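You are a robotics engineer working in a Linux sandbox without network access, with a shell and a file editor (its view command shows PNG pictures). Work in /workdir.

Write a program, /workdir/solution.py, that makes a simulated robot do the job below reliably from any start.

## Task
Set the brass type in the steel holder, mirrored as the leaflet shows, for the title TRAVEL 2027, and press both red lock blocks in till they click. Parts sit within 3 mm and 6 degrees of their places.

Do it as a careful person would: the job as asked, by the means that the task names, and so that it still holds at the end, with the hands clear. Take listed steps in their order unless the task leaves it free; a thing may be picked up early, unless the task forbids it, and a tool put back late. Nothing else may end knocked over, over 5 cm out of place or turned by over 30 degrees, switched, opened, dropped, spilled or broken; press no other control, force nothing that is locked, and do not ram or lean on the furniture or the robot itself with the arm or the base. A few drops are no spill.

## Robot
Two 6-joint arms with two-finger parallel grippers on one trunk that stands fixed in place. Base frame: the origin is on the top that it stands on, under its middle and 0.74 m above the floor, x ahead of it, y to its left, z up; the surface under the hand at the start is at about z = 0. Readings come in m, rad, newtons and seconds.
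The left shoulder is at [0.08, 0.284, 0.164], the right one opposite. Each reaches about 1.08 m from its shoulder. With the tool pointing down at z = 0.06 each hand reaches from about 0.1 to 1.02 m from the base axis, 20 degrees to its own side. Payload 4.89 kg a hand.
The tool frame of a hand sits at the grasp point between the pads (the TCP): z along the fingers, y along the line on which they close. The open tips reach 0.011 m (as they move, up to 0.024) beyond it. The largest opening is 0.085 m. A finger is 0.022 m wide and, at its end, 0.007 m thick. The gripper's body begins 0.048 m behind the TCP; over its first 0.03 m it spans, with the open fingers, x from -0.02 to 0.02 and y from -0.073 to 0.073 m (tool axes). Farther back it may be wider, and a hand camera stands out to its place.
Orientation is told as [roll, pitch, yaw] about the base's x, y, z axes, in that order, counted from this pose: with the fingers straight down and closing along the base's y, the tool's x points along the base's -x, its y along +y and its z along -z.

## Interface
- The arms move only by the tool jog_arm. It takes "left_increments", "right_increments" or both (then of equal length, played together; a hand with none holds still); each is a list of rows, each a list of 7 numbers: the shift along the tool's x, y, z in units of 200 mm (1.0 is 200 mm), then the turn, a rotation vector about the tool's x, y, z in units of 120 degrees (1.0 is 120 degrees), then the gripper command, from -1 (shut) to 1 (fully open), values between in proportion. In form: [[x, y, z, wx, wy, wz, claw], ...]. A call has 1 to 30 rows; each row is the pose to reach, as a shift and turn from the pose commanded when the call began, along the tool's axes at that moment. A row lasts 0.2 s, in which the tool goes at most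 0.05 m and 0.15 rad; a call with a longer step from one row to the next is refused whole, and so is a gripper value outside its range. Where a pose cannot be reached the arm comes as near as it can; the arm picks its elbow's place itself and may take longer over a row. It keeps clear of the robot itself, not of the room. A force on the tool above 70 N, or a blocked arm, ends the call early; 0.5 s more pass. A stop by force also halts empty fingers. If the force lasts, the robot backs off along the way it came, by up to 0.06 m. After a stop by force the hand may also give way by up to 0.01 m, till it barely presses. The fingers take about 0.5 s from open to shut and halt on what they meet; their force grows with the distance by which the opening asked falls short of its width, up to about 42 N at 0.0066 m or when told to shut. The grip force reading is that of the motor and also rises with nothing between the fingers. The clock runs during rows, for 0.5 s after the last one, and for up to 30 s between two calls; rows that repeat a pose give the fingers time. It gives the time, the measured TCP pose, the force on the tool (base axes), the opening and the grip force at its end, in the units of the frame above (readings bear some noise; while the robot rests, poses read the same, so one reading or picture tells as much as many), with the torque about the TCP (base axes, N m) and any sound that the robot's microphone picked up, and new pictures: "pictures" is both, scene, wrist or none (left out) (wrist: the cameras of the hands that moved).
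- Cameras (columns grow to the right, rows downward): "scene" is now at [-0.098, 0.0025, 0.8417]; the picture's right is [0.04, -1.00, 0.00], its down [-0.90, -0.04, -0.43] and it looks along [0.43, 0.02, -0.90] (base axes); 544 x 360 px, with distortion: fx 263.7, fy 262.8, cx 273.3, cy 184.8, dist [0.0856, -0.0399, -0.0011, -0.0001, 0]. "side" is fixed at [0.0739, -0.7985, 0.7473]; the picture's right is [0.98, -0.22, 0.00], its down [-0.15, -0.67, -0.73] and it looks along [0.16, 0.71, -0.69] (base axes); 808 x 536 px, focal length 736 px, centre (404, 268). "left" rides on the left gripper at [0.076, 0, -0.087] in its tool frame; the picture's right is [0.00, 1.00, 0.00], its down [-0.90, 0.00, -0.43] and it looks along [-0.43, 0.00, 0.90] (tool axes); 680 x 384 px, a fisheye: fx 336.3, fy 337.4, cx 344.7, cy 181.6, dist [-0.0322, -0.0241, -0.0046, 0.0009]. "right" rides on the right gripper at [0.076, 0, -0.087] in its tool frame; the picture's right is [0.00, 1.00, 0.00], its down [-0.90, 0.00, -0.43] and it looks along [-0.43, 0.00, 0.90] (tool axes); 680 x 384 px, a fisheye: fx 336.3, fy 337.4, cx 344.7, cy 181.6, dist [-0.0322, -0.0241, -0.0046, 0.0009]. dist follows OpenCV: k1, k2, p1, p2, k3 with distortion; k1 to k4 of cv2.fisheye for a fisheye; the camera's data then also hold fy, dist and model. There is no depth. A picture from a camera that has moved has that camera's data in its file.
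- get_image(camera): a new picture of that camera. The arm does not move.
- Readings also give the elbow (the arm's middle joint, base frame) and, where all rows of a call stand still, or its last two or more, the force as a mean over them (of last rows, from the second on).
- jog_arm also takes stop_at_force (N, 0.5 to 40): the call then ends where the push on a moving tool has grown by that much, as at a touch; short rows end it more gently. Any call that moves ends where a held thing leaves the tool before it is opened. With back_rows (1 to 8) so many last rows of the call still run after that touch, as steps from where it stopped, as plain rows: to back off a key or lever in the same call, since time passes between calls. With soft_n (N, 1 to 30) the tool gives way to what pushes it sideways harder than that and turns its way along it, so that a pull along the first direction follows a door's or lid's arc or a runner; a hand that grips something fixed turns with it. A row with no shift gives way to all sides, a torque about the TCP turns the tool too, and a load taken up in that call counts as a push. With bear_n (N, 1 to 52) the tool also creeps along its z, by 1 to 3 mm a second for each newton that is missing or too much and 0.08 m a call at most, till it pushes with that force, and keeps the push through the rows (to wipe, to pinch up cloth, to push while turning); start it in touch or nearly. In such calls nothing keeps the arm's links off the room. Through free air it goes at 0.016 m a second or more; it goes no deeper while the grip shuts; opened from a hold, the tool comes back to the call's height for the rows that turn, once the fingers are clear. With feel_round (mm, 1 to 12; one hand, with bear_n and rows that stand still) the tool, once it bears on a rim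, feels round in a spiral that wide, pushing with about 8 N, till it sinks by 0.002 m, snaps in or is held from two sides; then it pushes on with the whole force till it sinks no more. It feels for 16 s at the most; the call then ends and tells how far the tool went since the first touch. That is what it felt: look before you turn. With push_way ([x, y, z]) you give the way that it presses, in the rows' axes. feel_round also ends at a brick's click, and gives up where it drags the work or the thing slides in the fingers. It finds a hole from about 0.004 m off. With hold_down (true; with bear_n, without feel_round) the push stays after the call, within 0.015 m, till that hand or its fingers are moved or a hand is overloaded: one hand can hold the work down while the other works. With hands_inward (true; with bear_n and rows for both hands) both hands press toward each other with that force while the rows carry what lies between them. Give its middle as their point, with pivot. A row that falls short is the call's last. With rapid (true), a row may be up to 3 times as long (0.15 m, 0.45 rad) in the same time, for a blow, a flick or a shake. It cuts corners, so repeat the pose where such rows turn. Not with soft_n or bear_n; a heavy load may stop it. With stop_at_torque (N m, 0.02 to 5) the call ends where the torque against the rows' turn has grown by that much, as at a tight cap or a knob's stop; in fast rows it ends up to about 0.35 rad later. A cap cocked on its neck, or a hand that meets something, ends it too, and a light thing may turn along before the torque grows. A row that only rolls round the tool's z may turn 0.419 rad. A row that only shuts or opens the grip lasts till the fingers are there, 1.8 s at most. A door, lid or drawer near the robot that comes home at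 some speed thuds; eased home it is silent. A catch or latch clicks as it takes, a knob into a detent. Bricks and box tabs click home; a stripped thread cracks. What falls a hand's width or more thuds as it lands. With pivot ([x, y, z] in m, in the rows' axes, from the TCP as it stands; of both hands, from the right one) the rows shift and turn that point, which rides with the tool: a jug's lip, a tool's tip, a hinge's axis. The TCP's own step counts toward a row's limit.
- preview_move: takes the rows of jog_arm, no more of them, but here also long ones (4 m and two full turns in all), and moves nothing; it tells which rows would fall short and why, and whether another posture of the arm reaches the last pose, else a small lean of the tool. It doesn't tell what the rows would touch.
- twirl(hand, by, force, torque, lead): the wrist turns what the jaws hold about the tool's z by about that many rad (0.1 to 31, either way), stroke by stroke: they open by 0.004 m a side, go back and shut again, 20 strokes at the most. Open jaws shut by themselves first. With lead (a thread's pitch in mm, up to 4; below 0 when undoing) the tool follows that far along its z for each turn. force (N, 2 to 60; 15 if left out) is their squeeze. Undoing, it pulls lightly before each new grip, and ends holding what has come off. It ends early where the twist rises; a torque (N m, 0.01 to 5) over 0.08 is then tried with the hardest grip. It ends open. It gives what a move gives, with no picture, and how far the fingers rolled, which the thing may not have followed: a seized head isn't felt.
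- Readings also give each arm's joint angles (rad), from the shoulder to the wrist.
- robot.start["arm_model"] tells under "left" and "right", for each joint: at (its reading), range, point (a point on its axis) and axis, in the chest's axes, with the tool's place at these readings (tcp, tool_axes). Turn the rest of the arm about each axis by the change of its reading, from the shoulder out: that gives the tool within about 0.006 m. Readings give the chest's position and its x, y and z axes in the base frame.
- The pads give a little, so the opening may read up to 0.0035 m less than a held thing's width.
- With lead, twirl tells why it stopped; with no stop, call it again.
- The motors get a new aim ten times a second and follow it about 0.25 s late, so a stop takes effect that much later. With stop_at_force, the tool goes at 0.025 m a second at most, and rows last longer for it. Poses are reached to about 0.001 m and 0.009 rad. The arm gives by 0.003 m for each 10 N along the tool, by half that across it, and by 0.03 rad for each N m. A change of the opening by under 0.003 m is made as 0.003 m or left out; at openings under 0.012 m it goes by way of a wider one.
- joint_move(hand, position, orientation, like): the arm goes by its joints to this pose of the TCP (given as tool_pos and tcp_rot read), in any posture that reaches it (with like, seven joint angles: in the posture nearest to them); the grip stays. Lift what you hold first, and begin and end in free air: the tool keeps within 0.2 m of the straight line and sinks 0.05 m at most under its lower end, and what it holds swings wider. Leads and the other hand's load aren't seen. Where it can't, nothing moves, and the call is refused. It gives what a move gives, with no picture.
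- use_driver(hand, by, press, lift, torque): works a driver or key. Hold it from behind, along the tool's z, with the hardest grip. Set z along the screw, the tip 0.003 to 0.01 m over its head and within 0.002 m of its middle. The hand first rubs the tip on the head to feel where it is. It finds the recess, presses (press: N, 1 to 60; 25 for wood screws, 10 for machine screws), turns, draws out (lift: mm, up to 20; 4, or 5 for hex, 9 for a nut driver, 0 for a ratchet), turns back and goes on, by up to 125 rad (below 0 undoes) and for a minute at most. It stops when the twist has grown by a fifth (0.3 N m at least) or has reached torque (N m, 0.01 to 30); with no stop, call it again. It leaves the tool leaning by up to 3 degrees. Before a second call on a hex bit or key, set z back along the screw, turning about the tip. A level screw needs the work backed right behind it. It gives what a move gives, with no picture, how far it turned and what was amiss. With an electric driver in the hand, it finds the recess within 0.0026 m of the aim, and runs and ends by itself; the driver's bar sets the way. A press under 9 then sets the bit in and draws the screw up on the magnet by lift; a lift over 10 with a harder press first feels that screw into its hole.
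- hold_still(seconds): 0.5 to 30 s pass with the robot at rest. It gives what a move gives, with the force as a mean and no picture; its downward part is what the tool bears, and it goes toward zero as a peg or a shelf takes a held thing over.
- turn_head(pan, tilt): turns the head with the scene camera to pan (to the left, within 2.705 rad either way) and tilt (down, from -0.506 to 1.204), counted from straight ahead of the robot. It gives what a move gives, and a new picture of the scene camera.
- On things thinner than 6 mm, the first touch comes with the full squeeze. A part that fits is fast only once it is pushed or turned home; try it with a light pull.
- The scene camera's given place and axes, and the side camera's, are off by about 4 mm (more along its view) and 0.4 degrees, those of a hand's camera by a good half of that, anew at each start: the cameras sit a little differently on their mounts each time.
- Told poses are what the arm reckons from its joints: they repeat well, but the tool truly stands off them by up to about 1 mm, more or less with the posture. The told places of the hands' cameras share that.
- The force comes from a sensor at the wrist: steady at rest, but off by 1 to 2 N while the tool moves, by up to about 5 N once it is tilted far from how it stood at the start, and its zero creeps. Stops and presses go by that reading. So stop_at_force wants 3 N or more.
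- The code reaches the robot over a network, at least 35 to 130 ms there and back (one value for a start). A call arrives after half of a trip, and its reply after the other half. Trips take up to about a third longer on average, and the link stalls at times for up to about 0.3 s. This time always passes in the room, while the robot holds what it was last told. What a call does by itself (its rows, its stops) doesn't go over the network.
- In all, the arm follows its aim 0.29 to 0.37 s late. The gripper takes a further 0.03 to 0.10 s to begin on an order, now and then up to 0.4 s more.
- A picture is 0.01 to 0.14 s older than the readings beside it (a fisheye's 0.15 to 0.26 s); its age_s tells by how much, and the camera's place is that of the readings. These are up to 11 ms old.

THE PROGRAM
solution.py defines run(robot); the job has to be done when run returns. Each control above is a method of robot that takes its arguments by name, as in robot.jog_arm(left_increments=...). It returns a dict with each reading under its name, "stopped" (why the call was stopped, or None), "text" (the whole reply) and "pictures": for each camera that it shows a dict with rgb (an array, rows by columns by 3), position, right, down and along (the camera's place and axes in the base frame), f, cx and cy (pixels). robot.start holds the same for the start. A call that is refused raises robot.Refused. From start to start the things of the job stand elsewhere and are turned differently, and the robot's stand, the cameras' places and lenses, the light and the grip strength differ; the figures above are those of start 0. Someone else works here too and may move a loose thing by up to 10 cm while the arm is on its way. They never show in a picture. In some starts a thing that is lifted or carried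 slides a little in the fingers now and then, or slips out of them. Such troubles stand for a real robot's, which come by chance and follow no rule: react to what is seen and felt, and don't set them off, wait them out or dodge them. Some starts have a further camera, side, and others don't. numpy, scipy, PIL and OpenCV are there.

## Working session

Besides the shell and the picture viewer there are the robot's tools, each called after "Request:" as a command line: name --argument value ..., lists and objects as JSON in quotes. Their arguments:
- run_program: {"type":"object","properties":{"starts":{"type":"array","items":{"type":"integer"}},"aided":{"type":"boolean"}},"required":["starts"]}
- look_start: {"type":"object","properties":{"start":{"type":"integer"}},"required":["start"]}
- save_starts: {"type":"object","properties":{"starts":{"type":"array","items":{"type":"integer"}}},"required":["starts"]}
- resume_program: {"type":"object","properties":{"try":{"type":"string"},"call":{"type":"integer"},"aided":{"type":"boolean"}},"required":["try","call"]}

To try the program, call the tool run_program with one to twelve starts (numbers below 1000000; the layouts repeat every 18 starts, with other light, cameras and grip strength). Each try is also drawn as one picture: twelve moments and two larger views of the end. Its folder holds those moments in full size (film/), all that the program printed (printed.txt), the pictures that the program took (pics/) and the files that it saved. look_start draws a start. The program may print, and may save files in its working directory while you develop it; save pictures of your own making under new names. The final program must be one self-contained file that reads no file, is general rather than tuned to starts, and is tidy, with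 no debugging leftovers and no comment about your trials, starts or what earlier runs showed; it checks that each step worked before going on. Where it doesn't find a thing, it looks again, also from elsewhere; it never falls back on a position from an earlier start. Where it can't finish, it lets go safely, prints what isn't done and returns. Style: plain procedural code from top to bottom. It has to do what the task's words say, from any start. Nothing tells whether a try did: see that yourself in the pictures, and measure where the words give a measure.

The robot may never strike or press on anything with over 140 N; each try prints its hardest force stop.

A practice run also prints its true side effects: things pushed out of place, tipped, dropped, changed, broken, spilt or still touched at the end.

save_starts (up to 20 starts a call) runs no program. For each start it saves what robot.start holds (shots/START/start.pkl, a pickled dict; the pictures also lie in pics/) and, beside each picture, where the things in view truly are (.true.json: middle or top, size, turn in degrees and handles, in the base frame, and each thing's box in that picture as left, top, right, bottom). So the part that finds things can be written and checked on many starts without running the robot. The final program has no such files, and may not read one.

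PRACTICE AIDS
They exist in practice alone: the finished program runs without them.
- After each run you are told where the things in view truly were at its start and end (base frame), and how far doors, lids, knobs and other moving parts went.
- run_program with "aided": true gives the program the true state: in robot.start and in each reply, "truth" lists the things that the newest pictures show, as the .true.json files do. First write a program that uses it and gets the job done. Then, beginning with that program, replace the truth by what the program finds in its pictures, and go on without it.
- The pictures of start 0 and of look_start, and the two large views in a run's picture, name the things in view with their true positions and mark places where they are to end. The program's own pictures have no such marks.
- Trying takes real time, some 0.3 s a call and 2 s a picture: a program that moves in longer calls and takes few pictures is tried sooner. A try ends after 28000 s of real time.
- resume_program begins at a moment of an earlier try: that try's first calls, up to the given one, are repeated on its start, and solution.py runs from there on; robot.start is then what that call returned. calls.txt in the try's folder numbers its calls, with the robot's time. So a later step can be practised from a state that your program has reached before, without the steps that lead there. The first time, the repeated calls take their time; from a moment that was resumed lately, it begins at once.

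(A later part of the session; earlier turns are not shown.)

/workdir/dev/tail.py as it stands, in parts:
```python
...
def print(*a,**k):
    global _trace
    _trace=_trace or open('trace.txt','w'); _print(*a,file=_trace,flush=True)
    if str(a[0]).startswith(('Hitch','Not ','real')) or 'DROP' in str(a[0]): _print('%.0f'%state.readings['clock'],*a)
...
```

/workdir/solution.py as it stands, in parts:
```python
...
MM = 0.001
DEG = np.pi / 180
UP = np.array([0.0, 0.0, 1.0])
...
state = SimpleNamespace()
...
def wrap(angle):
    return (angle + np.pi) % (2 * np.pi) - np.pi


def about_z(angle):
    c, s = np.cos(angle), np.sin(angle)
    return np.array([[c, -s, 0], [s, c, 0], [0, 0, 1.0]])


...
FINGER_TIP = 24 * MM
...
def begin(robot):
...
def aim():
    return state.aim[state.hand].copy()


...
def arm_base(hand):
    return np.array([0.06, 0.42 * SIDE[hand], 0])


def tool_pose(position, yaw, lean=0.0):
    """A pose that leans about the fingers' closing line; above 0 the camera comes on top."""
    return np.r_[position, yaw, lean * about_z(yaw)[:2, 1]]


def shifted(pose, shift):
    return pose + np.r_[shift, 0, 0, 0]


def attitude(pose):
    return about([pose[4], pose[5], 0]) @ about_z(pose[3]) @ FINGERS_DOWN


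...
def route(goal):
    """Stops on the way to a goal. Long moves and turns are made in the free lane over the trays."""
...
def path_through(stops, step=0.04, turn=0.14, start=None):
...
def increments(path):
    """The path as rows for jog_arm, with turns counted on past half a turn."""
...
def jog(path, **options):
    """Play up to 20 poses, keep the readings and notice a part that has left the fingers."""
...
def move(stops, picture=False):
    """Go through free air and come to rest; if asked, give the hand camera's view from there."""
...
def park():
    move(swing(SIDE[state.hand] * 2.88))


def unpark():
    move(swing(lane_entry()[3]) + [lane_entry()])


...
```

```bash
cd /workdir && for s in 3 6 7 9 10 11; do echo "=== $s"; grep -n -A6 "move_aside" runs/020_start$s/trace.txt | cut -c1-210 | head -40; done
```

```text
=== 3
7:  71.2 r move_aside(T[148.  363.3  11.5] y64.4 up[0. 0. 1.] s0.97)
8-  71.2 r pick(T[148.  363.3  11.5] y64.4 up[0. 0. 1.] s0.97, 2.6951, -0.4189, 0.0000)
9-  75.1     jog {'pictures': 'wrist'} [168.1 343.4  96.4] w 0.0252 stopped in row 13 (right hand): the arm was blocked (arm near the robot's body); the commanded pose is now the measured one []
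10-Hitch with the T: the arm was stopped (stopped in row 13 (right hand): the arm was blocked (arm near the robot's body); the commanded pose is now the measured one).
11-  91.0   stock 4 views [A[153.5 259.5  19.5] y-77.9 up[0. 0. 1.] s0.97, diamond[235.6 170.6  19.5] y102.0 up[0. 0. 1.] s0.97, E[209.1 368.9  11.5] y-115.4 up[0. 0. 1.] s0.94, lock[142.9 310.   21. ] y102.3 u
12:  91.0 r move_aside(T[147.7 363.3  11.5] y64.8 up[0. 0. 1.] s0.97)
13-  91.0 r pick(T[147.7 363.3  11.5] y64.8 up[0. 0. 1.] s0.97, 2.7019, -0.4189, 0.0000)
14-Hitch with the T: a pose was out of reach.
15- 123.0 r locate_holder(4 views)
16-         fit_holder 1 H[431.2 119.5] 51.77 n14 sh0.12 d [  0.8   2.7 -26. ] 
17-         fit_holder 4 H[181.2 -19.2] -4.76 n381 sh0.92 d [ 0.  -0.3  1.4] [-0.4  1.4  0.4 -1.6 -0.1  0. ]
18- 157.2   stock 4 views 0 views gone []
19: 157.2 r move_aside(T[148.  363.3  11.5] y64.7 up[0. 0. 1.] s0.96)
20- 157.2 r pick(T[148.  363.3  11.5] y64.7 up[0. 0. 1.] s0.96, 2.7001, -0.4189, 0.0000)
21-Hitch with the T: a pose was out of reach.
22- 187.5 r locate_holder(4 views)
23-         fit_holder 1 H[432.3 116.7] 52.11 n12 sh0.10 d [  1.2   0.5 -26.9] 
24-         fit_holder 4 H[181.4 -19.1] -4.76 n380 sh0.91 d [ 0.4 -0.1  0.9] [-0.4  1.4  0.4 -1.6 -0.1  0. ]
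25- 221.5   stock 4 views 0 views gone []
26: 221.5 r move_aside(T[147.9 363.3  11.5] y64.7 up[0. 0. 1.] s0.97)
27- 221.5 r pick(T[147.9 363.3  11.5] y64.7 up[0. 0. 1.] s0.97, 2.6995, -0.4189, 0.0000)
28-Hitch with the T: a pose was out of reach.
29- 252.8   stock 4 views 0 views gone []
30: 252.8 r move_aside(T[147.9 363.8  11.5] y64.5 up[0. 0. 1.] s0.96)
31- 252.8 r pick(T[147.9 363.8  11.5] y64.5 up[0. 0. 1.] s0.96, 2.6963, -0.4189, 0.0000)
32-Hitch with the T: a pose was out of reach.
33- 284.1   stock 4 views 0 views gone []
34: 284.1 r move_aside(T[147.7 363.8  11.5] y65.0 up[0. 0. 1.] s0.97)
35- 284.1 r pick(T[147.7 363.8  11.5] y65.0 up[0. 0. 1.] s0.97, 2.7051, -0.4189, 0.0000)
36-Hitch with the T: a pose was out of reach.
37- 315.2   stock 4 views 0 views gone []
38: 315.2 r move_aside(T[147.9 363.2  11.5] y64.8 up[0. 0. 1.] s0.97)
39- 315.2 r pick(T[147.9 363.2  11.5] y64.8 up[0. 0. 1.] s0.97, 2.7010, -0.4189, 0.0000)
40-Hitch with the T: a pose was out of reach.
41- 345.3 r locate_holder(4 views)
42-         fit_holder 4 H[343.6  -1.8] -125.61 n53 sh0.13 d [-1.6 -1.1  6.3] [-0.4  1.4  0.4 -1.6 -0.1  0. ]
43-         fit_holder 4 H[180.6 -19.2] -4.83 n319 sh0.91 d [0.  0.  0.5] [-0.4  1.4  0.4 -1.6 -0.1  0. ]
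44- 361.4   stock 4 views 0 views gone []
45: 361.4 r move_aside(T[147.7 363.3  11.5] y64.8 up[0. 0. 1.] s0.97)
46- 361.4 r pick(T[147.7 363.3  11.5] y64.8 up[0. 0. 1.] s0.97, 2.7012, -0.4189, 0.0000)
=== 6
27: 139.8 r move_aside(A[158.6 316.   19.5] y-91.1 up[0. 0. 1.] s0.91)
28- 139.8 r pick(A[158.6 316.   19.5] y-91.1 up[0. 0. 1.] s0.91, 1.5522, -0.2094, 0.0000)
29- 143.4 r   refit(view, A[158.6 316.   19.5] y-91.1 up[0. 0. 1.] s0.91) -> A[159.  316.6  19.5] y-90.3 up[0. 0. 1.] s0.95
30- 146.8 r   touch([159.  311.6  44.5]) -> 0.0000
31- 149.5 r set_down([2.7053, 3.0543, 2.3562, 3.4907, 5.8469, 6.1959, 5.4978, 6.6323, -0.4363, -0.0873, -0.7854, 0.3491, 2.7053, 3.0543, 2.3562, 3.4907], -0.2094)
32- 156.8 r   touch([ 74.3 143.   29.2]) -> 0.0081
33- 181.8   stock 4 views [A[ 70.5 145.4  11.5] y-24.6 up[0. 0. 1.] s0.96] gone []
--
68: 281.2 r move_aside(brass[102.5 192.9   9. ] y-175.3 up[ 1.  0. -0.] s0.52)
69- 281.2 r pick(brass[102.5 192.9   9. ] y-175.3 up[ 1.  0. -0.] s0.52, 1.6532, 0.0000, 0.0000)
70- 290.6 r   refit(view, brass[102.5 192.9   9. ] y-175.3 up[ 1.  0. -0.] s0.52) -> brass[102.8 193.1   9. ] y-175.1 up[ 1.  0. -0.] s0.60
71- 294.4 r   touch([102.8 193.1  34.5]) -> 0.0000
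72- 297.1 r set_down([4.2761, 4.6251, 3.9270, 5.0615, 7.4176, 7.7667, 7.0686, 8.2030, -0.4363, -0.0873, -0.7854, 0.3491, 2.7053, 3.0543, 2.3562, 3.4907], 0.0000)
73- 307.1 r   touch([ 70.  145.1  26. ]) -> 0.0081
74- 331.4   stock 4 views [brass[ 70.8 146.1   9. ] y-25.5 up[-1. -0.  0.] s0.49?] gone []
--
91: 472.5 l move_aside(L[ 131.1 -271.    11.5] y-44.1 up[0. 0. 1.] s0.97)
92- 472.5 l pick(L[ 131.1 -271.    11.5] y-44.1 up[0. 0. 1.] s0.97, 3.9425, 0.0000, 0.0000)
93- 478.3 l   refit(view, L[ 131.1 -271.    11.5] y-44.1 up[0. 0. 1.] s0.97) -> L[ 130.6 -271.6   11.5] y-44.0 up[0. 0. 1.] s0.97
94- 481.9 l   touch([ 130.6 -271.6   37. ]) -> 0.0000
95- 484.6 l set_down([5.1487, 4.7997, 5.4978, 4.3633, 8.2903, 7.9412, 8.6394, 7.5049, 0.4363, 0.0873, 0.7854, -0.3491, 3.5779, 3.2289, 3.9270, 2.7925], 0.0000)
96- 492.9 l   touch([  70.  -145.    28.4]) -> 0.0105
97- 520.8   stock 4 views [L[  70.1 -143.8   11.5] y25.3 up[0. 0. 1.] s0.97] gone []
--
165: 776.0 r move_aside(2[171.3 408.2  14.5] y-109.3 up[0. 0. 1.] s0.94)
166- 776.0 r hand_over(2[171.3 408.2  14.5] y-109.3 up[0. 0. 1.] s0.94)
167- 776.0 r change_hands()
168: 804.1 l move_aside(2[171.3 408.2  14.5] y-109.3 up[0. 0. 1.] s0.94)
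169- 804.1 l hand_over(2[171.3 408.2  14.5] y-109.3 up[0. 0. 1.] s0.94)
170- 804.1 l change_hands()
171: 828.2 r move_aside(2[171.3 408.2  14.5] y-109.3 up[0. 0. 1.] s0.94)
172- 828.2 r pick(2[171.3 408.2  14.5] y-109.3 up[0. 0. 1.] s0.94, -0.8600, 0.7679, 0.0040)
173- 835.9 r   refit(view, 2[171.3 408.2  14.5] y-109.3 up[0. 0. 1.] s0.94) -> 2[171.5 408.8  14.5] y-109.6 up[0. 0. 1.] s0.96
174- 839.7 r   touch([184.9 393.   33.2]) -> 0.0024
175-Hitch with the 2: the fingers did not close on the 2 as they should.
176- 856.8   stock 3 views [2[162.2 417.6  11.5] y-102.4 up[0. 0. 1.] s0.94, lock[235.7 413.5  13. ] y62.0 up[-0. -0.  1.] s0.80?] gone ['2']
177: 856.8 r move_aside(2[162.2 417.6  11.5] y-102.4 up[0. 0. 1.] s0.94)
178- 856.8 r pick(2[162.2 417.6  11.5] y-102.4 up[0. 0. 1.] s0.94, 2.9252, -0.4189, 0.0000)
179- 864.5     jog {'pictures': 'wrist'} [183.4 379.7  96.3] w 0.0252 stopped in row 14 (right hand): the arm was blocked (arm near the robot's body); the commanded pose is now the measured one []
180-Hitch with the 2: the arm was stopped (stopped in row 14 (right hand): the arm was blocked (arm near the robot's body); the commanded pose is now the measured one).
=== 7
164: 714.9 r move_aside(lock[146.6 366.5  13. ] y125.4 up[-0.  0.  1.] s0.75)
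165- 714.9 r hand_over(lock[146.6 366.5  13. ] y125.4 up[-0.  0.  1.] s0.75)
166- 714.9 r change_hands()
167: 748.1 l move_aside(lock[146.6 366.5  13. ] y125.4 up[-0.  0.  1.] s0.75)
168- 748.1 l hand_over(lock[146.6 366.5  13. ] y125.4 up[-0.  0.  1.] s0.75)
169- 748.1 l change_hands()
170: 775.3 r move_aside(lock[146.6 366.5  13. ] y125.4 up[-0.  0.  1.] s0.75)
171- 775.3 r pick(lock[146.6 366.5  13. ] y125.4 up[-0.  0.  1.] s0.75, 2.7130, -0.4189, 0.0000)
172-Hitch with the lock: a pose was out of reach.
173- 798.0   stock 3 views [lock[213.2 379.3  13. ] y132.6 up[0. 0. 1.] s0.84?] gone ['lock']
174- 814.5   stock 3 views [lock[212.7 378.4  13. ] y131.9 up[-0.  0.  1.] s0.74?] gone []
175- 814.5 r   examine(lock[213.2 379.3  13. ] y132.6 up[0. 0. 1.] s0.84?) -> lock[212.7 378.4  13. ] y131.9 up[-0.  0.  1.] s0.74
176- 814.5 r pick(lock[212.7 378.4  13. ] y-48.1 up[-0.  0.  1.] s0.74, 2.3015, 0, 0.0030)
=== 9
18: 109.0 r move_aside(brass[ 100.2 -138.1    9. ] y-176.1 up[-1.  0. -0.] s0.57)
19- 109.0 r pick(brass[ 100.2 -138.1    9. ] y-176.1 up[-1.  0. -0.] s0.57, -1.5033, 0.0000, 0.0000)
20- 113.4 r   refit(view, brass[ 100.2 -138.1    9. ] y-176.1 up[-1.  0. -0.] s0.57) -> brass[ 100.5 -138.1    8.9] y-175.2 up[-1.  0. -0.] s0.57
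21- 117.0 r   touch([ 100.5 -138.1   34.4]) -> 0.0000
22-Hitch with the R: the fingers did not close on the brass as they should.
23- 138.3   stock 4 views [lock[ 157.8 -275.9   24.3] y89.6 up[-0.2 -0.1  1. ] s0.69?, brass[ 91.3 -60.5  10.8] y4.3 up[-1.   0.   0.1] s0.57?, brass[ 130.9 -329.6   12.5] y-49.9 up[-0.9 -0.1  0.4] s0.43?] gone
24- 160.9   stock 4 views [brass[ 88.5 -60.1   9. ] y-174.4 up[1. 0. 0.] s0.56?] gone []
--
27: 160.9 r move_aside(brass[ 88.5 -60.1   9. ] y-174.4 up[1. 0. 0.] s0.56)
28- 160.9 r pick(brass[ 88.5 -60.1   9. ] y-174.4 up[1. 0. 0.] s0.56, 1.6688, 0.0000, 0.0000)
29- 170.3 r   refit(view, brass[ 88.5 -60.1   9. ] y-174.4 up[1. 0. 0.] s0.56) -> brass[ 88.6 -60.    9. ] y-174.8 up[1. 0. 0.] s0.61
30- 173.9 r   touch([ 88.6 -60.   34.5]) -> 0.0000
31- 176.4 r set_down([4.2761, 4.6251, 3.9270, 5.0615, 7.4176, 7.7667, 7.0686, 8.2030, -0.4363, -0.0873, -0.7854, 0.3491, 2.7053, 3.0543, 2.3562, 3.4907], 0.0000)
32- 189.0 r   touch([  70.2 -144.6   26.7]) -> 0.0078
33- 211.4   stock 4 views [brass[  70.2 -144.4    9. ] y-25.3 up[ 1. -0. -0.] s0.44?] gone []
--
36: 211.4 r move_aside(brass[  70.2 -144.4    9. ] y-25.3 up[ 1. -0. -0.] s0.44)
37- 211.4 r pick(brass[  70.2 -144.4    9. ] y-25.3 up[ 1. -0. -0.] s0.44, -2.0122, 0.0000, 0.0000)
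38- 225.2 r   refit(view, brass[  70.2 -144.4    9. ] y-25.3 up[ 1. -0. -0.] s0.44) -> brass[  69.9 -144.8    8.9] y-25.9 up[ 1. -0. -0.] s0.55
39- 228.7 r   touch([  69.9 -144.8   34.4]) -> 0.0000
40- 231.3 r set_down([-2.0071, -1.6581, -2.3562, -1.2217, 1.1345, 1.4835, 0.7854, 1.9199, -0.4363, -0.0873, -0.7854, 0.3491, 2.7053, 3.0543, 2.3562, 3.4907], 0.0000)
41- 235.4 r   touch([  69.9 -145.2   26. ]) -> 0.0081
42- 258.4   stock 4 views [brass[  71.  -143.9    9. ] y-25.0 up[ 1. -0. -0.] s0.43?] gone []
--
45: 258.4 r move_aside(brass[  71.  -143.9    9. ] y-25.0 up[ 1. -0. -0.] s0.43)
46- 258.4 r pick(brass[  71.  -143.9    9. ] y-25.0 up[ 1. -0. -0.] s0.43, -2.0070, 0.0000, 0.0000)
47- 272.5 r   refit(view, brass[  71.  -143.9    9. ] y-25.0 up[ 1. -0. -0.] s0.43) -> brass[  70.7 -144.     9. ] y-25.9 up[ 1. -0. -0.] s0.55
48- 276.1 r   touch([  70.7 -144.    34.5]) -> 0.0000
49- 278.6 r set_down([-2.0071, -1.6581, -2.3562, -1.2217, 1.1345, 1.4835, 0.7854, 1.9199, -0.4363, -0.0873, -0.7854, 0.3491, 2.7053, 3.0543, 2.3562, 3.4907], 0.0000)
50- 282.8 r   touch([  70.1 -144.7   27.1]) -> 0.0078
51- 305.4   stock 4 views [brass[  70.6 -144.2    9. ] y-24.9 up[ 1. -0. -0.] s0.44?] gone []
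--
54: 305.4 r move_aside(brass[  70.6 -144.2    9. ] y-24.9 up[ 1. -0. -0.] s0.44)
55- 305.4 r pick(brass[  70.6 -144.2    9. ] y-24.9 up[ 1. -0. -0.] s0.44, -2.0048, 0.0000, 0.0000)
56- 319.1 r   refit(view, brass[  70.6 -144.2    9. ] y-24.9 up[ 1. -0. -0.] s0.44) -> brass[  70.4 -144.     8.9] y-25.5 up[ 1. -0. -0.] s0.55
57- 322.7 r   touch([  70.4 -144.    34.4]) -> 0.0000
58- 325.3 r set_down([-2.0071, -1.6581, -2.3562, -1.2217, 1.1345, 1.4835, 0.7854, 1.9199, -0.4363, -0.0873, -0.7854, 0.3491, 2.7053, 3.0543, 2.3562, 3.4907], 0.0000)
59- 329.4 r   touch([  70.1 -144.8   26.4]) -> 0.0080
60- 352.1   stock 4 views [brass[  70.6 -144.5    9. ] y-24.5 up[-1.  0. -0.] s0.46?] gone []
--
=== 10
22: 169.0 l move_aside(R[ 170.2 -418.4   23.5] y-64.8 up[0. 0. 1.] s0.92)
23- 169.0 l pick(R[ 170.2 -418.4   23.5] y-64.8 up[0. 0. 1.] s0.92, 3.4072, -0.4189, 0.0000)
24- 173.7 l   refit(view, R[ 170.2 -418.4   23.5] y-64.8 up[0. 0. 1.] s0.92) -> None
25-Hitch with the R: the R is not where it was seen.
26- 187.0   stock 3 views [R[ 167.8 -426.4   11.5] y-63.7 up[0. 0. 1.] s0.91] gone []
27: 187.0 l move_aside(R[ 167.8 -426.4   11.5] y-63.7 up[0. 0. 1.] s0.91)
28- 187.0 l pick(R[ 167.8 -426.4   11.5] y-63.7 up[0. 0. 1.] s0.91, 3.4255, -0.4189, 0.0000)
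29-Hitch with the R: a pose was out of reach.
30- 216.7   stock 3 views [7[ 259.5 -223.2    8.3] y165.8 up[0. 0. 1.] s0.96?, 2[ 220.8 -220.1   16.6] y-90.3 up[0. 0. 1.] s0.95?] gone []
31: 216.7 l move_aside(R[ 167.6 -426.5   11.5] y-63.6 up[0. 0. 1.] s0.94)
32- 216.7 l pick(R[ 167.6 -426.5   11.5] y-63.6 up[0. 0. 1.] s0.94, 3.4274, -0.4189, 0.0000)
33-Hitch with the R: a pose was out of reach.
34- 246.7   stock 3 views [2[ 220.5 -220.9   19.5] y-90.6 up[0. 0. 1.] s0.95] gone []
35: 246.7 l move_aside(R[ 167.8 -426.1   11.5] y-64.2 up[0. 0. 1.] s0.94)
36- 246.7 l pick(R[ 167.8 -426.1   11.5] y-64.2 up[0. 0. 1.] s0.94, 3.4176, -0.4189, 0.0000)
37-Hitch with the R: a pose was out of reach.
38- 276.1   stock 3 views [2[ 221.  -220.    16.6] y-90.4 up[0. 0. 1.] s0.95?] gone []
39: 276.1 l move_aside(R[ 167.8 -426.2   11.5] y-63.7 up[0. 0. 1.] s0.91)
40- 276.1 l pick(R[ 167.8 -426.2   11.5] y-63.7 up[0. 0. 1.] s0.91, 3.4266, -0.4189, 0.0000)
41-Hitch with the R: a pose was out of reach.
42- 305.9   stock 3 views 0 views gone []
43: 305.9 l move_aside(R[ 167.4 -426.9   11.5] y-63.6 up[0. 0. 1.] s0.95)
44- 305.9 l pick(R[ 167.4 -426.9   11.5] y-63.6 up[0. 0. 1.] s0.95, 3.4281, -0.4189, 0.0000)
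45-Hitch with the R: a pose was out of reach.
46- 337.4   stock 3 views 0 views gone []
47: 337.4 l move_aside(R[ 167.8 -426.6   11.5] y-64.0 up[0. 0. 1.] s0.93)
48- 337.4 l pick(R[ 167.8 -426.6   11.5] y-64.0 up[0. 0. 1.] s0.93, 3.4204, -0.4189, 0.0000)
49-Hitch with the R: a pose was out of reach.
50- 366.6 l locate_holder(3 views)
51-         fit_holder 4 H[ 204.4 -213.9] -98.71 n178 sh0.45 d [-0.4 -0.3 -0.4] [-2.8  2.7 -2.1 -7.4  0.4 -0. ]
52-         fit_holder 4 H[225.9 -70.8] 81.59 n256 sh0.92 d [-0.1  0.   1.9] [-2.8  2.7 -2.1 -7.4  0.4 -0. ]
53- 380.7   stock 3 views 0 views gone []
54: 380.7 l move_aside(R[ 168.  -426.2   11.5] y-63.9 up[0. 0. 1.] s0.96)
55- 380.7 l pick(R[ 168.  -426.2   11.5] y-63.9 up[0. 0. 1.] s0.96, 3.4229, -0.4189, 0.0000)
56- 390.5     jog {'pictures': 'wrist'} [ 182.5 -405.2   95.3] w 0.0293 stopped in row 12 (left hand): the arm was blocked (arm near the robot's body); the commanded pose is now the measured one []
57-Hitch with the R: the arm was stopped (stopped in row 12 (left hand): the arm was blocked (arm near the robot's body); the commanded pose is now the measured one).
58- 402.8   stock 3 views 0 views gone []
59: 402.8 l move_aside(R[ 167.8 -426.4   11.5] y-63.7 up[0. 0. 1.] s0.94)
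60- 402.8 l pick(R[ 167.8 -426.4   11.5] y-63.7 up[0. 0. 1.] s0.94, 3.4264, -0.4189, 0.0000)
61-Hitch with the R: a pose was out of reach.
=== 11
18: 107.6 r move_aside(brass[156.1 376.2   9. ] y89.1 up[ 1. -0.  0.] s0.61)
19- 107.6 r pick(brass[156.1 376.2   9. ] y89.1 up[ 1. -0.  0.] s0.61, 2.7763, -0.4189, 0.0000)
20- 114.2 r   refit(view, brass[156.1 376.2   9. ] y89.1 up[ 1. -0.  0.] s0.61) -> brass[157.5 375.    8.9] y89.4 up[ 1. -0.  0.] s0.56
21- 118.2 r   touch([166.7 371.6  32.4]) -> 0.0000
22- 121.0 r set_down([0.7854, 1.1345, 0.4363, 1.5708, 3.9270, 4.2761, 3.5779, 4.7124, -0.4363, -0.0873, -0.7854, 0.3491, 2.7053, 3.0543, 2.3562, 3.4907], -0.4189)
23- 130.4 r   touch([ 70.  134.8  25.6]) -> 0.0079
24- 158.8   stock 4 views [brass[ 70.9 144.8   9. ] y-0.1 up[ 1. -0.  0.] s0.50?] gone []
--
83: 458.1 l move_aside(L[ 143.3 -322.5   11.5] y30.7 up[0. 0. 1.] s0.98)
84- 458.1 l pick(L[ 143.3 -322.5   11.5] y30.7 up[0. 0. 1.] s0.98, 3.6782, -0.2094, 0.0000)
85- 463.4 l   refit(view, L[ 143.3 -322.5   11.5] y30.7 up[0. 0. 1.] s0.98) -> L[ 142.9 -322.5   11.5] y30.1 up[0. 0. 1.] s0.96
86- 467.1 l   touch([ 147.2 -320.    36.5]) -> 0.0000
87- 470.0 l set_down([3.5779, 3.2289, 3.9270, 2.7925, 6.7195, 6.3705, 7.0686, 5.9341, 0.4363, 0.0873, 0.7854, -0.3491, 3.5779, 3.2289, 3.9270, 2.7925], -0.2094)
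88- 476.8 l   touch([  74.3 -143.    29. ]) -> 0.0082
89- 502.9   stock 4 views [L[  70.1 -145.    11.5] y25.8 up[0. 0. 1.] s0.99] gone []
```

```bash
cd /workdir && cat > dev/x4.py <<'EOF'

import re
def run(robot):
    begin(robot); state.hand='left'; park(); state.hand='right'; unpark()
    state.opening['right']=0.032; jog([aim()])
    def minr(base,a,yaw,lean,r0=.146):
        out=about_z(a)[:,0]
        def g(r):
            p=tool_pose(base+out*r+UP*.013,yaw,lean); p=shifted(p,-FINGER_TIP*attitude(p)[:,2]); p[3]=aim()[3]+wrap(p[3]-aim()[3]); return p
        rs=r0-np.arange(26)*.002
        path=path_through([g(.17)],.3,1.2)[-3:]+[g(r) for r in rs]
        try: t=robot.preview_move(**increments(path))['text']
        except robot.Refused as e: return ' RR '
        if 'every row' in t: return '<%3d'%round(rs[-1]*1000)
        rows=[int(x) for x in re.findall(r'\d+',re.search(r'row ([\d, ]+)',t).group(1))]
        k=[x-(len(path)-26)-1 for x in rows if x>len(path)-26]
        if not k: return '<%3d'%round(rs[-1]*1000)
        c='b' if "robot's body" in t else 'o' if 'other arm' in t else 'x'
        return ' --%s'%c if k[0]==0 else '%3d%s'%(round(rs[k[0]-1]*1000),c)
    b=arm_base('right')
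    print('own arm: min tip radius; columns d=-45..45 step 15')
    for a in (-5,20,45,70):
        move(route(tool_pose(b+about_z(a*DEG)[:,0]*.19+UP*.1,a*DEG,36*DEG)))
        for lean in (24,36,48,60):
            print('a',a,'lean',lean,' '.join(minr(b,a*DEG,(a+d)*DEG,lean*DEG) for d in range(-45,46,15)))
    b=arm_base('left')
    print('far arm; camera outward then camera inward')
    for a in (5,-20,-45,-70):
        for half,leans in ((180,(0,-12,-24,-36)),(0,(12,24,36,48))):
            try: move(route(tool_pose(b+about_z(a*DEG)[:,0]*.21+UP*.11,(a+half)*DEG,(0 if half else 20)*DEG)))
            except Hitch as h: print('move',h)
            for lean in leans:
                print('a',a,'half',half,'lean',lean,' '.join(minr(b,a*DEG,(a+d+half)*DEG,lean*DEG) for d in range(-45,46,15)))
EOF
cat src/[a-z]_*.py dev/x4.py > solution.py
```

```text
(no output)
```

Request:
run_program --starts '[0]' --aided true

```text
start 0: the program ran to its end; ended at 141 s after 363 calls; force stops 0; side effects: none; picture: runs/024_start0/film.png
truly, at the start (base frame, m): steel type holder middle [0.195, -0.033, 0.015], turned 91.0 degrees; letter t type middle [0.221, 0.164, 0.02], turned -90.0 degrees; letter r type middle [0.228, -0.327, 0.02], turned -90.0 degrees; letter a type middle [0.159, 0.216, 0.02], turned -90.0 degrees; letter v type middle [0.228, -0.223, 0.02], turned -90.0 degrees; letter e type middle [0.254, 0.317, 0.012], turned -179.0 degrees; letter l type middle [0.166, -0.275, 0.02], turned -90.0 degrees; diamond type middle [0.228, -0.275, 0.02], turned -90.0 degrees; figure two type middle [0.217, 0.31, 0.012], turned 75.0 degrees; figure nought type middle [0.221, 0.216, 0.02], turned -90.0 degrees; figure two type middle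 [0.228, -0.171, 0.02], turned -90.0 degrees; figure seven type middle [0.222, -0.368, 0.012], turned 160.0 degrees; diamond type middle [0.221, 0.112, 0.02], turned -90.0 degrees; red lock block middle [0.159, 0.268, 0.021], turned -90.0 degrees; red lock block middle [0.166, -0.327, 0.021], turned -90.0 degrees; type leaflet middle [0.435, -0.018, 0.133], turned -102.0 degrees
truly, at the end (base frame, m): steel type holder middle [0.195, -0.033, 0.015], turned 91.0 degrees; letter t type middle [0.221, 0.164, 0.02], turned -90.0 degrees; letter r type middle [0.228, -0.327, 0.02], turned -90.0 degrees; letter a type middle [0.159, 0.216, 0.02], turned -90.0 degrees; letter v type middle [0.228, -0.223, 0.02], turned -90.0 degrees; letter e type middle [0.254, 0.317, 0.012], turned -179.0 degrees; letter l type middle [0.166, -0.275, 0.02], turned -90.0 degrees; diamond type middle [0.228, -0.275, 0.02], turned -90.0 degrees; figure two type middle [0.217, 0.31, 0.012], turned 75.0 degrees; figure nought type middle [0.221, 0.216, 0.02], turned -90.0 degrees; figure two type middle [0.228, -0.171, 0.02], turned -90.0 degrees; figure seven type middle [0.222, -0.368, 0.012], turned 160.0 degrees; diamond type middle [0.221, 0.112, 0.02], turned -90.0 degrees; red lock block middle [0.159, 0.268, 0.021], turned -90.0 degrees; red lock block middle [0.166, -0.327, 0.021], turned -90.0 degrees; left type case middle [0.19, 0.19, 0.006], turned -90.0 degrees
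 106b 100b < 96 < 96 < 96 < 96 102b
a 20 lean 24  --b  --b 138b 126b 126b 132b  --b
a 20 lean 36  --b 126b 102b < 96  98b 104b 112b
a 20 lean 48 112b 104b  98b < 96 < 96 100b 106b
a 20 lean 60 104b  98b < 96 < 96 < 96 < 96 102b
a 45 lean 24  --b  --b 138b 126b 126b 132b  --b
a 45 lean 36  --b 126b 100b 100b 106b 112b 116b
a 45 lean 48 110b  98b < 96 < 96 100b 106b 112b
a 45 lean 60  98b < 96 < 96 < 96 < 96 100b 108b
a 70 lean 24  --b  --b 140b 126b 126b 132b  --b
a 70 lean 36  --b 126b 106b 100b < 96  98b 108b
a 70 lean 48 114b 108b 102b < 96 < 96 < 96 102b
a 70 lean 60 110b 102b < 96 < 96 < 96 < 96  --b
far arm; camera outward then camera inward
a 5 half 180 lean 0  --b  --b  --b  --b  --b  --b  --b
a 5 half 180 lean -12 122b 114o 110o 108o 134b  --b  --b
a 5 half 180 lean -24 116b 110b 104b 104b  --x  --x  --x
a 5 half 180 lean -36 112b 106b 100b 100x  --x  --x  --x
move a pose was out of reach
a 5 half 0 lean 12 138o  --o  --o  --o  --o  --b  --x
a 5 half 0 lean 24 122o 124o 122o 124o  --x  --x  --x
a 5 half 0 lean 36 112b 106b 100b  98x  --x  --x  --x
a 5 half 0 lean 48 108b 100b < 96  --x  --x  --x  --x
a -20 half 180 lean 0 138b 132o 134o 132o 134o 130o 140b
a -20 half 180 lean -12 128b 118b 108o 106o 108o 118b 130b
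a -20 half 180 lean -24 120b 108b 102b  98b 104b 108b 120b
a -20 half 180 lean -36 110b 102b  98b < 96 100b 106b 112b
a -20 half 0 lean 12 132o 144o  --o 146o 146o 138o 130b
a -20 half 0 lean 24 120b 116o 116o 116o 116o 114o 122b
a -20 half 0 lean 36 110b 102b < 96 < 96 100b 104b 112b
a -20 half 0 lean 48 104b  98b < 96 < 96 < 96 102b  --x
a -45 half 180 lean 0 142b 130o 132o 130o 132o 130o 132b
a -45 half 180 lean -12 130b 118b 112b 106o 106o 112b 118b
a -45 half 180 lean -24 118b 114b 108b 102b 102b 108b 114b
a -45 half 180 lean -36 114b 110b 104b  98b  98b 102b 110b
a -45 half 0 lean 12 130b 138o 146o 144o 144o 136o 120o
a -45 half 0 lean 24 120b 114o 114o 112o 114o 114o 114b
a -45 half 0 lean 36 116b 110b 104b 100b  98b 104b 110b
a -45 half 0 lean 48 112b 106b 100b < 96 < 96  98b 104b
a -70 half 180 lean 0 134b 128o 130o 128o 130o 130o 144b
a -70 half 180 lean -12 124b 114b 106o 106o 112b 120b 132b
a -70 half 180 lean -24 116b 104b  98b 102b 108b 112b 122b
a -70 half 180 lean -36  --b < 96 < 96  98b 104b 110b 114b
a -70 half 0 lean 12  --x 136o 142o 142o 142o 136o 132b
a -70 half 0 lean 24  --x 112o 112o 110o 112o 112o 120b
a -70 half 0 lean 36  --x 102x < 96  98b 102b 108b 114b
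a -70 half 0 lean 48  --x  --b < 96 < 96  98b 104b 110b
```

```bash
cd /workdir && cat > dev/x4.py <<'EOF'

import re
def run(robot):
    begin(robot); state.hand='left'; park(); state.hand='right'; unpark()
    state.opening['right']=0.032; jog([aim()])
    def minr(base,a,yaw,lean,z,r0=.134):
        out=about_z(a)[:,0]
        def g(r):
            p=tool_pose(base+out*r+UP*z,yaw,lean); p=shifted(p,-FINGER_TIP*attitude(p)[:,2]); p[3]=aim()[3]+wrap(p[3]-aim()[3]); return p
        rs=r0-np.arange(26)*.002
        path=path_through([g(.17)],.3,1.2)[-3:]+[g(r) for r in rs]
        try: t=robot.preview_move(**increments(path))['text']
        except robot.Refused as e: return ' RR '
        if 'every row' in t: return '<%3d'%round(rs[-1]*1000)
        rows=[int(x) for x in re.findall(r'\d+',re.search(r'row ([\d, ]+)',t).group(1))]
        k=[x-(len(path)-26)-1 for x in rows if x>len(path)-26]
        if not k: return '<%3d'%round(rs[-1]*1000)
        c='b' if "robot's body" in t else 'o' if 'other arm' in t else 'x'
        return ' --%s'%c if k[0]==0 else '%3d%s'%(round(rs[k[0]-1]*1000),c)
    b=arm_base('right')
    print('own arm: min tip radius; columns z=13,25,37,49,61,73,85,100')
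    for a in (-5,20,45,70):
        move(route(tool_pose(b+about_z(a*DEG)[:,0]*.19+UP*.1,a*DEG,36*DEG)))
        for lean,d in ((36,0),(48,0),(48,-25),(48,25)):
            print('a',a,'lean',lean,'d',d,' '.join(minr(b,a*DEG,(a+d)*DEG,lean*DEG,z*MM) for z in (13,25,37,49,61,73,85,100)))
EOF
cat src/[a-z]_*.py dev/x4.py > solution.py
```

```text
(no output)
```

Request:
run_program --starts '[0]' --aided true

```text
start 0: the program ran to its end; ended at 52 s after 138 calls; force stops 0; side effects: none; picture: runs/025_start0/film.png
truly, at the start (base frame, m): steel type holder middle [0.195, -0.033, 0.015], turned 91.0 degrees; letter t type middle [0.221, 0.164, 0.02], turned -90.0 degrees; letter r type middle [0.228, -0.327, 0.02], turned -90.0 degrees; letter a type middle [0.159, 0.216, 0.02], turned -90.0 degrees; letter v type middle [0.228, -0.223, 0.02], turned -90.0 degrees; letter e type middle [0.254, 0.317, 0.012], turned -179.0 degrees; letter l type middle [0.166, -0.275, 0.02], turned -90.0 degrees; diamond type middle [0.228, -0.275, 0.02], turned -90.0 degrees; figure two type middle [0.217, 0.31, 0.012], turned 75.0 degrees; figure nought type middle [0.221, 0.216, 0.02], turned -90.0 degrees; figure two type middle [0.228, -0.171, 0.02], turned -90.0 degrees; figure seven type middle [0.222, -0.368, 0.012], turned 160.0 degrees; diamond type middle [0.221, 0.112, 0.02], turned -90.0 degrees; red lock block middle [0.159, 0.268, 0.021], turned -90.0 degrees; red lock block middle [0.166, -0.327, 0.021], turned -90.0 degrees; type leaflet middle [0.435, -0.018, 0.133], turned -102.0 degrees
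truly, at the end (base frame, m): steel type holder middle [0.195, -0.033, 0.015], turned 91.0 degrees; letter t type middle [0.221, 0.164, 0.02], turned -90.0 degrees; letter r type middle [0.228, -0.327, 0.02], turned -90.0 degrees; letter a type middle [0.159, 0.216, 0.02], turned -90.0 degrees; letter v type middle [0.228, -0.223, 0.02], turned -90.0 degrees; letter e type middle [0.254, 0.317, 0.012], turned -179.0 degrees; letter l type middle [0.166, -0.275, 0.02], turned -90.0 degrees; diamond type middle [0.228, -0.275, 0.02], turned -90.0 degrees; figure two type middle [0.217, 0.31, 0.012], turned 75.0 degrees; figure nought type middle [0.221, 0.216, 0.02], turned -90.0 degrees; figure two type middle [0.228, -0.171, 0.02], turned -90.0 degrees; figure seven type middle [0.222, -0.368, 0.012], turned 160.0 degrees; diamond type middle [0.221, 0.112, 0.02], turned -90.0 degrees; red lock block middle [0.159, 0.268, 0.021], turned -90.0 degrees; red lock block middle [0.166, -0.327, 0.021], turned -90.0 degrees; right type case middle [0.197, -0.249, 0.006], turned -90.0 degrees
own arm: min tip radius; columns z=13,25,37,49,61,73,85,100
a -5 lean 36 d 0 100b 108b 110b 110b 110b  98b 100b 102b
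a -5 lean 48 d 0  96b 108b 108b 108b 108b  98b < 84 < 84
a -5 lean 48 d -25 104b 116b 116b 116b 116b 106b  96b 100b
a -5 lean 48 d 25 100b 114b 114b 114b 114b 104b < 84  88b
a 20 lean 36 d 0  94b 104b 104b 104b 104b  98b 100b 102b
a 20 lean 48 d 0  90b 102b 102b 102b 102b  94b < 84 < 84
a 20 lean 48 d -25 100b 110b 110b 110b 110b 102b  96b 100b
a 20 lean 48 d 25  98b 108b 106b 108b 106b 100b < 84  88b
a 45 lean 36 d 0 100b 110b 110b 110b 110b 102b 100b 102b
a 45 lean 48 d 0  96b 108b 108b 108b 108b 102b < 84 < 84
a 45 lean 48 d -25  98b 112b 112b 112b 112b 104b  96b 100b
a 45 lean 48 d 25 104b 118b 118b 118b 118b 110b < 84  88b
a 70 lean 36 d 0 100b 108b 110b 110b 110b 102b 102b 104b
a 70 lean 48 d 0  96b 108b 108b 108b 108b 100b < 84 < 84
a 70 lean 48 d -25 104b 116b 116b 116b 116b 110b  96b 100b
a 70 lean 48 d 25  92b 104b 104b 104b 104b  96b  88b  88b
```

```bash
cd /workdir && cat runs/025_start0/printed.txt; head -8 runs/024_start0/printed.txt
```

```text
own arm: min tip radius; columns z=13,25,37,49,61,73,85,100
a -5 lean 36 d 0 100b 108b 110b 110b 110b  98b 100b 102b
a -5 lean 48 d 0  96b 108b 108b 108b 108b  98b < 84 < 84
a -5 lean 48 d -25 104b 116b 116b 116b 116b 106b  96b 100b
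a -5 lean 48 d 25 100b 114b 114b 114b 114b 104b < 84  88b
a 20 lean 36 d 0  94b 104b 104b 104b 104b  98b 100b 102b
a 20 lean 48 d 0  90b 102b 102b 102b 102b  94b < 84 < 84
a 20 lean 48 d -25 100b 110b 110b 110b 110b 102b  96b 100b
a 20 lean 48 d 25  98b 108b 106b 108b 106b 100b < 84  88b
a 45 lean 36 d 0 100b 110b 110b 110b 110b 102b 100b 102b
a 45 lean 48 d 0  96b 108b 108b 108b 108b 102b < 84 < 84
a 45 lean 48 d -25  98b 112b 112b 112b 112b 104b  96b 100b
a 45 lean 48 d 25 104b 118b 118b 118b 118b 110b < 84  88b
a 70 lean 36 d 0 100b 108b 110b 110b 110b 102b 102b 104b
a 70 lean 48 d 0  96b 108b 108b 108b 108b 100b < 84 < 84
a 70 lean 48 d -25 104b 116b 116b 116b 116b 110b  96b 100b
a 70 lean 48 d 25  92b 104b 104b 104b 104b  96b  88b  88b
own arm: min tip radius; columns d=-45..45 step 15
a -5 lean 24  --b  --b 138b 126b 124b 132b  --b
a -5 lean 36  --b 124b 104b 100b 102b 106b 112b
a -5 lean 48 112b 106b 100b < 96  98b 102b 108b
a -5 lean 60 106b 100b < 96 < 96 < 96 < 96 102b
a 20 lean 24  --b  --b 138b 126b 126b 132b  --b
a 20 lean 36  --b 126b 102b < 96  98b 104b 112b
a 20 lean 48 112b 104b  98b < 96 < 96 100b 106b
```

```bash
cd /workdir && grep -n "hand_over" runs/020_start*/trace.txt | cut -c1-150; sed -n 10,26p runs/020_start10/trace.txt | cut -c1-600; grep -n -B14 -A10 "hand_over" runs/020_start9/trace.txt | cut -c1-330 | tail -75
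```

```text
runs/020_start13/trace.txt:65: 463.6 l hand_over(R[  69.8 -190.6   11.5] y24.6 up[0. 0. 1.] s0.97)
runs/020_start13/trace.txt:136: 886.1 l hand_over(L[  40.3 -145.2   11.5] y-19.6 up[0. 0. 1.] s0.98)
runs/020_start13/trace.txt:254:1369.0 l hand_over(lock[  40.2 -145.4   13. ] y24.9 up[-0.  0.  1.] s0.70)
runs/020_start17/trace.txt:23: 169.9 l hand_over(R[ 159.3 -379.8   11.5] y-123.3 up[0. 0. 1.] s0.96)
runs/020_start6/trace.txt:166: 776.0 r hand_over(2[171.3 408.2  14.5] y-109.3 up[0. 0. 1.] s0.94)
runs/020_start6/trace.txt:169: 804.1 l hand_over(2[171.3 408.2  14.5] y-109.3 up[0. 0. 1.] s0.94)
runs/020_start6/trace.txt:201:1007.7 r hand_over(2[161.6 419.7   8.7] y-102.2 up[0. 0. 1.] s0.96)
runs/020_start6/trace.txt:208:1045.5 l hand_over(2[161.6 419.7   8.7] y-102.2 up[0. 0. 1.] s0.96)
runs/020_start7/trace.txt:165: 714.9 r hand_over(lock[146.6 366.5  13. ] y125.4 up[-0.  0.  1.] s0.75)
runs/020_start7/trace.txt:168: 748.1 l hand_over(lock[146.6 366.5  13. ] y125.4 up[-0.  0.  1.] s0.75)
runs/020_start8/trace.txt:134: 700.5 r hand_over(0[ 39.6 146.3  11.5] y19.5 up[0. 0. 1.] s0.96)
runs/020_start9/trace.txt:177:1025.2 r hand_over(E[150.9 368.2  11.5] y-6.5 up[0. 0. 1.] s0.93)
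runs/020_start9/trace.txt:236:1256.2 l hand_over(2[  71.4 -145.4   11.5] y-26.2 up[0. 0. 1.] s0.90)
         fit_holder 1 H[227.6 -71.9] 81.58 n41 sh0.89 d [ 0.1  0.  -0.9] 
  83.1 r   touch([212.9 -19.4  53.5]) -> 0.0015
  85.7 r   touch([213.8 -13.5  55.8], 4, 0.0015) -> 0.0020
         fit_holder 1 H[227.2 -71.9] 81.61 n42 sh0.93 d [-0.3  0.  -0.6] 
  88.0 r   refit(view, T[214.2 -12.3  29.5] y81.6 up[0. 0. 1.] s0.00) -> T[213.5 -11.6  29.5] y81.1 up[0. 0. 1.] s0.95
  89.3 r change_hands()
 114.6 l survey()
 127.1 l locate_holder(7 views)
         fit_holder 4 H[226.2 -71.8] 81.55 n395 sh0.93 d [-2.6 -5.5 -3.6] [-2.8  2.7 -2.1 -7.4  0.4 -0. ]
 143.8   stock 7 views [diamond[ 261.8 -304.2   11.5] y22.9 up[0. 0. 1.] s0.98, 7[ 257.9 -224.6   11.5] y166.1 up[0. 0. 1.] s0.98, L[ 158.3 -325.4   19.5] y-89.3 up[0. 0. 1.] s0.98, 2[ 220.1 -221.6   19.5] y-89.8 up[0. 0. 1.] s0.97, V[ 119.8 -291.6   11.5] y12.5 up[0. 0. 1.] s0.97, R[ 166.9 -429.5    7.3] y-63.1 up[0. 0. 1.] s0.96?, R[ 170.2 -418.4   23.5] y-64.8 up[0. 0. 1.] s0.92?, lock[ 255.1 -416.4   13. ] y-33.7 up[ 0. -0.  1.] s0.88?, lock[456.2 -47.4   9.9] y-15.5 up[0.6 0.2 0.8] s0.49?] gone []
 169.0   stock 1 views 0 views gone []
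 169.0 l   examine(R[ 166.9 -429.5    7.3] y-63.1 up[0. 0. 1.] s0.96?) -> R[ 170.2 -418.4   23.5] y-64.8 up[0. 0. 1.] s0.92
 169.0 l move_aside(R[ 170.2 -418.4   23.5] y-64.8 up[0. 0. 1.] s0.92)
 169.0 l pick(R[ 170.2 -418.4   23.5] y-64.8 up[0. 0. 1.] s0.92, 3.4072, -0.4189, 0.0000)
 173.7 l   refit(view, R[ 170.2 -418.4   23.5] y-64.8 up[0. 0. 1.] s0.92) -> None
Hitch with the R: the R is not where it was seen.
 187.0   stock 3 views [R[ 167.8 -426.4   11.5] y-63.7 up[0. 0. 1.] s0.91] gone []
163- 929.9 r pick(E[150.7 368.8  11.5] y-6.3 up[0. 0. 1.] s0.92, 2.6827, -0.4189, 0.0000)
164-Hitch with the E: a pose was out of reach.
165- 956.2   stock 3 views 0 views gone []
166- 956.2 r move_aside(E[150.9 368.7  11.5] y-6.3 up[0. 0. 1.] s0.94)
167- 956.2 r pick(E[150.9 368.7  11.5] y-6.3 up[0. 0. 1.] s0.94, 2.6832, -0.4189, 0.0000)
168-Hitch with the E: a pose was out of reach.
169- 982.8   stock 3 views [diamond[220.3 162.6  23.5] y89.1 up[0. 0. 1.] s0.95] gone []
170- 982.8 r move_aside(E[150.9 368.   11.5] y-6.2 up[0. 0. 1.] s0.94)
171- 982.8 r pick(E[150.9 368.   11.5] y-6.2 up[0. 0. 1.] s0.94, 2.6840, -0.4189, 0.0000)
172-Hitch with the E: a pose was out of reach.
173-1010.0   stock 3 views [diamond[220.8 161.4  19.5] y89.5 up[0. 0. 1.] s0.96] gone []
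174-1025.2   stock 2 views [E[150.9 368.2  11.5] y-6.5 up[0. 0. 1.] s0.93] gone []
175-1025.2 r   examine(E[150.9 369.    9.4] y-6.4 up[0. 0. 1.] s0.91?) -> E[150.9 368.2  11.5] y-6.5 up[0. 0. 1.] s0.93
176-1025.2 r move_aside(E[150.9 368.2  11.5] y-6.5 up[0. 0. 1.] s0.93)
177:1025.2 r hand_over(E[150.9 368.2  11.5] y-6.5 up[0. 0. 1.] s0.93)
178-1025.2 r change_hands()
179-1054.8 l move_aside(E[150.9 368.2  11.5] y-6.5 up[0. 0. 1.] s0.93)
180-1054.8 l pick(E[150.9 368.2  11.5] y-6.5 up[0. 0. 1.] s0.93, 5.9947, 0.7679, 0.0000)
181-1059.1 l   refit(view, E[150.9 368.2  11.5] y-6.5 up[0. 0. 1.] s0.93) -> E[151.4 367.6  11.5] y-6.2 up[0. 0. 1.] s0.96
182-1062.5 l   touch([167.4 362.9  30.3]) -> 0.0053
183-1065.9 l set_down([6.5450, 6.1959, 6.8941, 5.7596, 9.6866, 9.3375, 10.0356, 8.9012, 0.4363, 0.0873, 0.7854, -0.3491, 3.5779, 3.2289, 3.9270, 2.7925], 0.7679)
184-1073.4 l   touch([ 86.5 149.4  28.1]) -> 0.0080
185-1097.0   stock 4 views [E[ 69.3 144.   11.5] y23.2 up[0. 0. 1.] s0.95] gone []
186-1097.0 l   examine(E[ 70.1 145.1  11.5] y25.0 up[ 0. -0.  1.] s0.00?) -> E[ 69.3 144.   11.5] y23.2 up[0. 0. 1.] s0.95
187-1097.0 l pick(E[ 69.3 144.   11.5] y23.2 up[0. 0. 1.] s0.95, 0.4047, 0, -0.0030)
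--
222-1219.7 l press_lock(slot:lock)
223-1226.9 l   touch([223.7  67.9  63.7]) -> 0.0055
224-1228.8     jog {'bear_n': 15} [224.   67.5  68.9] w 0.0 None []
225-1230.6     jog {'bear_n': 30} [223.5  67.8  67.7] w 0.0 None ['heard: snap']
226-1234.7 l pick(diamond[ 220.8 -226.1   19.5] y-90.1 up[0. 0. 1.] s0.96, -1.5720, 0, -0.0030)
227-1238.1 l   refit(view, diamond[ 220.8 -226.1   19.5] y-90.1 up[0. 0. 1.] s0.96) -> diamond[ 220.3 -226.4   19.5] y-89.4 up[0. 0. 1.] s0.96
228-1241.2 l   touch([ 220.3 -223.4   45. ]) -> 0.0000
229-1243.8 l insert(slot:diamond)
230-1246.4 l   refit(view, diamond[182.9 -43.2  71.5] y-87.7 up[-0. -0.  1.] s0.00) -> diamond[183.1 -43.4  71.5] y-88.7 up[-0. -0.  1.] s0.96
231-         fit_holder 1 H[203.9  10.7] -87.48 n33 sh0.79 d [-0.1 -0.   5.8] 
232-1250.1 l   touch([183.9 -40.3  53.8]) -> 0.0017
233-1252.5 l   touch([184.2 -46.3  56.3], 4, 0.0015) -> 0.0022
234-         fit_holder 1 H[203.7  10.8] -87.92 n25 sh0.62 d [-0.3  0.1 -1.8] 
235-1254.8 l   refit(view, diamond[184.5 -47.2  29.5] y-87.5 up[0. 0. 1.] s0.00) -> diamond[184.3 -47.4  29.5] y-87.5 up[0. 0. 1.] s0.98
236:1256.2 l hand_over(2[  71.4 -145.4   11.5] y-26.2 up[0. 0. 1.] s0.90)
237-1256.2 l change_hands()
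238-1282.0 r move_aside(2[  71.4 -145.4   11.5] y-26.2 up[0. 0. 1.] s0.90)
239-1282.0 r pick(2[  71.4 -145.4   11.5] y-26.2 up[0. 0. 1.] s0.90, -0.4577, -0.2094, -0.0080)
240-1286.6 r   refit(view, 2[  71.4 -145.4   11.5] y-26.2 up[0. 0. 1.] s0.90) -> 2[  71.8 -145.8   11.5] y-24.9 up[0. 0. 1.] s0.96
241-1290.0 r   touch([  60.  -140.3   36.5]) -> 0.0000
242-1292.5 r set_down([-0.4363, -0.0873, -0.7854, 0.3491, 2.7053, 3.0543, 2.3562, 3.4907, -0.4363, -0.0873, -0.7854, 0.3491, 2.7053, 3.0543, 2.3562, 3.4907], -0.2094)
243-1296.8 r   touch([  28.3 -184.5   28.2]) -> 0.0080
244-1299.3 r change_hands()
245-1350.2   stock 4 views [2[  40.2 -188.5   11.5] y-25.1 up[0. 0. 1.] s0.95] gone []
246-1350.2 l   examine(2[  40.3 -188.8   11.5] y-24.7 up[0. 0. 1.] s0.00?) -> 2[  40.2 -188.5   11.5] y-25.1 up[0. 0. 1.] s0.95
```

```bash
cd /workdir && grep -n "stock" runs/020_start9/trace.txt | python3 -c "
import sys,re
for l in sys.stdin:
    for m in re.finditer(r'(\w+)\[\s*([-\d.]+)\s+([-\d.]+)\s+([-\d.]+)\s*\] y([-\d.]+) up\[[^\]]*\] s([\d.]+\??)',l):
        x,y=float(m.group(2)),float(m.group(3))
        if abs(x-71)<50 and abs(y+145)<50: print(l.split()[0:2],m.group(0), l[l.rfind('gone'):].strip())
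"; python3 - <<'EOF'
import json,glob
f=sorted(glob.glob('/workdir/runs/020_start9/*'))
print(f)
EOF
```

```text
['4:', '42.4'] brass[ 101.4 -138.6    6.8] y3.6 up[-0.  0. -1.] s0.58? gone []
['15:', '109.0'] brass[ 100.2 -138.1    9. ] y-176.1 up[-1.  0. -0.] s0.57? gone []
['33:', '211.4'] brass[  70.2 -144.4    9. ] y-25.3 up[ 1. -0. -0.] s0.44? gone []
['42:', '258.4'] brass[  71.  -143.9    9. ] y-25.0 up[ 1. -0. -0.] s0.43? gone []
['51:', '305.4'] brass[  70.6 -144.2    9. ] y-24.9 up[ 1. -0. -0.] s0.44? gone []
['60:', '352.1'] brass[  70.6 -144.5    9. ] y-24.5 up[-1.  0. -0.] s0.46? gone []
['69:', '396.2'] brass[  71.  -145.1    9. ] y-24.0 up[-1.  0. -0.] s0.44? gone []
['77:', '450.6'] 2[  71.8 -145.8   11.5] y-25.3 up[0. 0. 1.] s0.95 gone []
['83:', '508.7'] 2[  85.1 -142.2   29.5] y-27.5 up[0. 0. 1.] s0.85? gone []
['245:1350.2', 'stock'] 2[  40.2 -188.5   11.5] y-25.1 up[0. 0. 1.] s0.95 gone []
['/workdir/runs/020_start9/calls.txt', '/workdir/runs/020_start9/film', '/workdir/runs/020_start9/film.png', '/workdir/runs/020_start9/jogs.pkl', '/workdir/runs/020_start9/pics', '/workdir/runs/020_start9/printed.txt', '/workdir/runs/020_start9/solution.py', '/workdir/runs/020_start9/trace.txt', '/workdir/runs/020_start9/views.pkl']
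```

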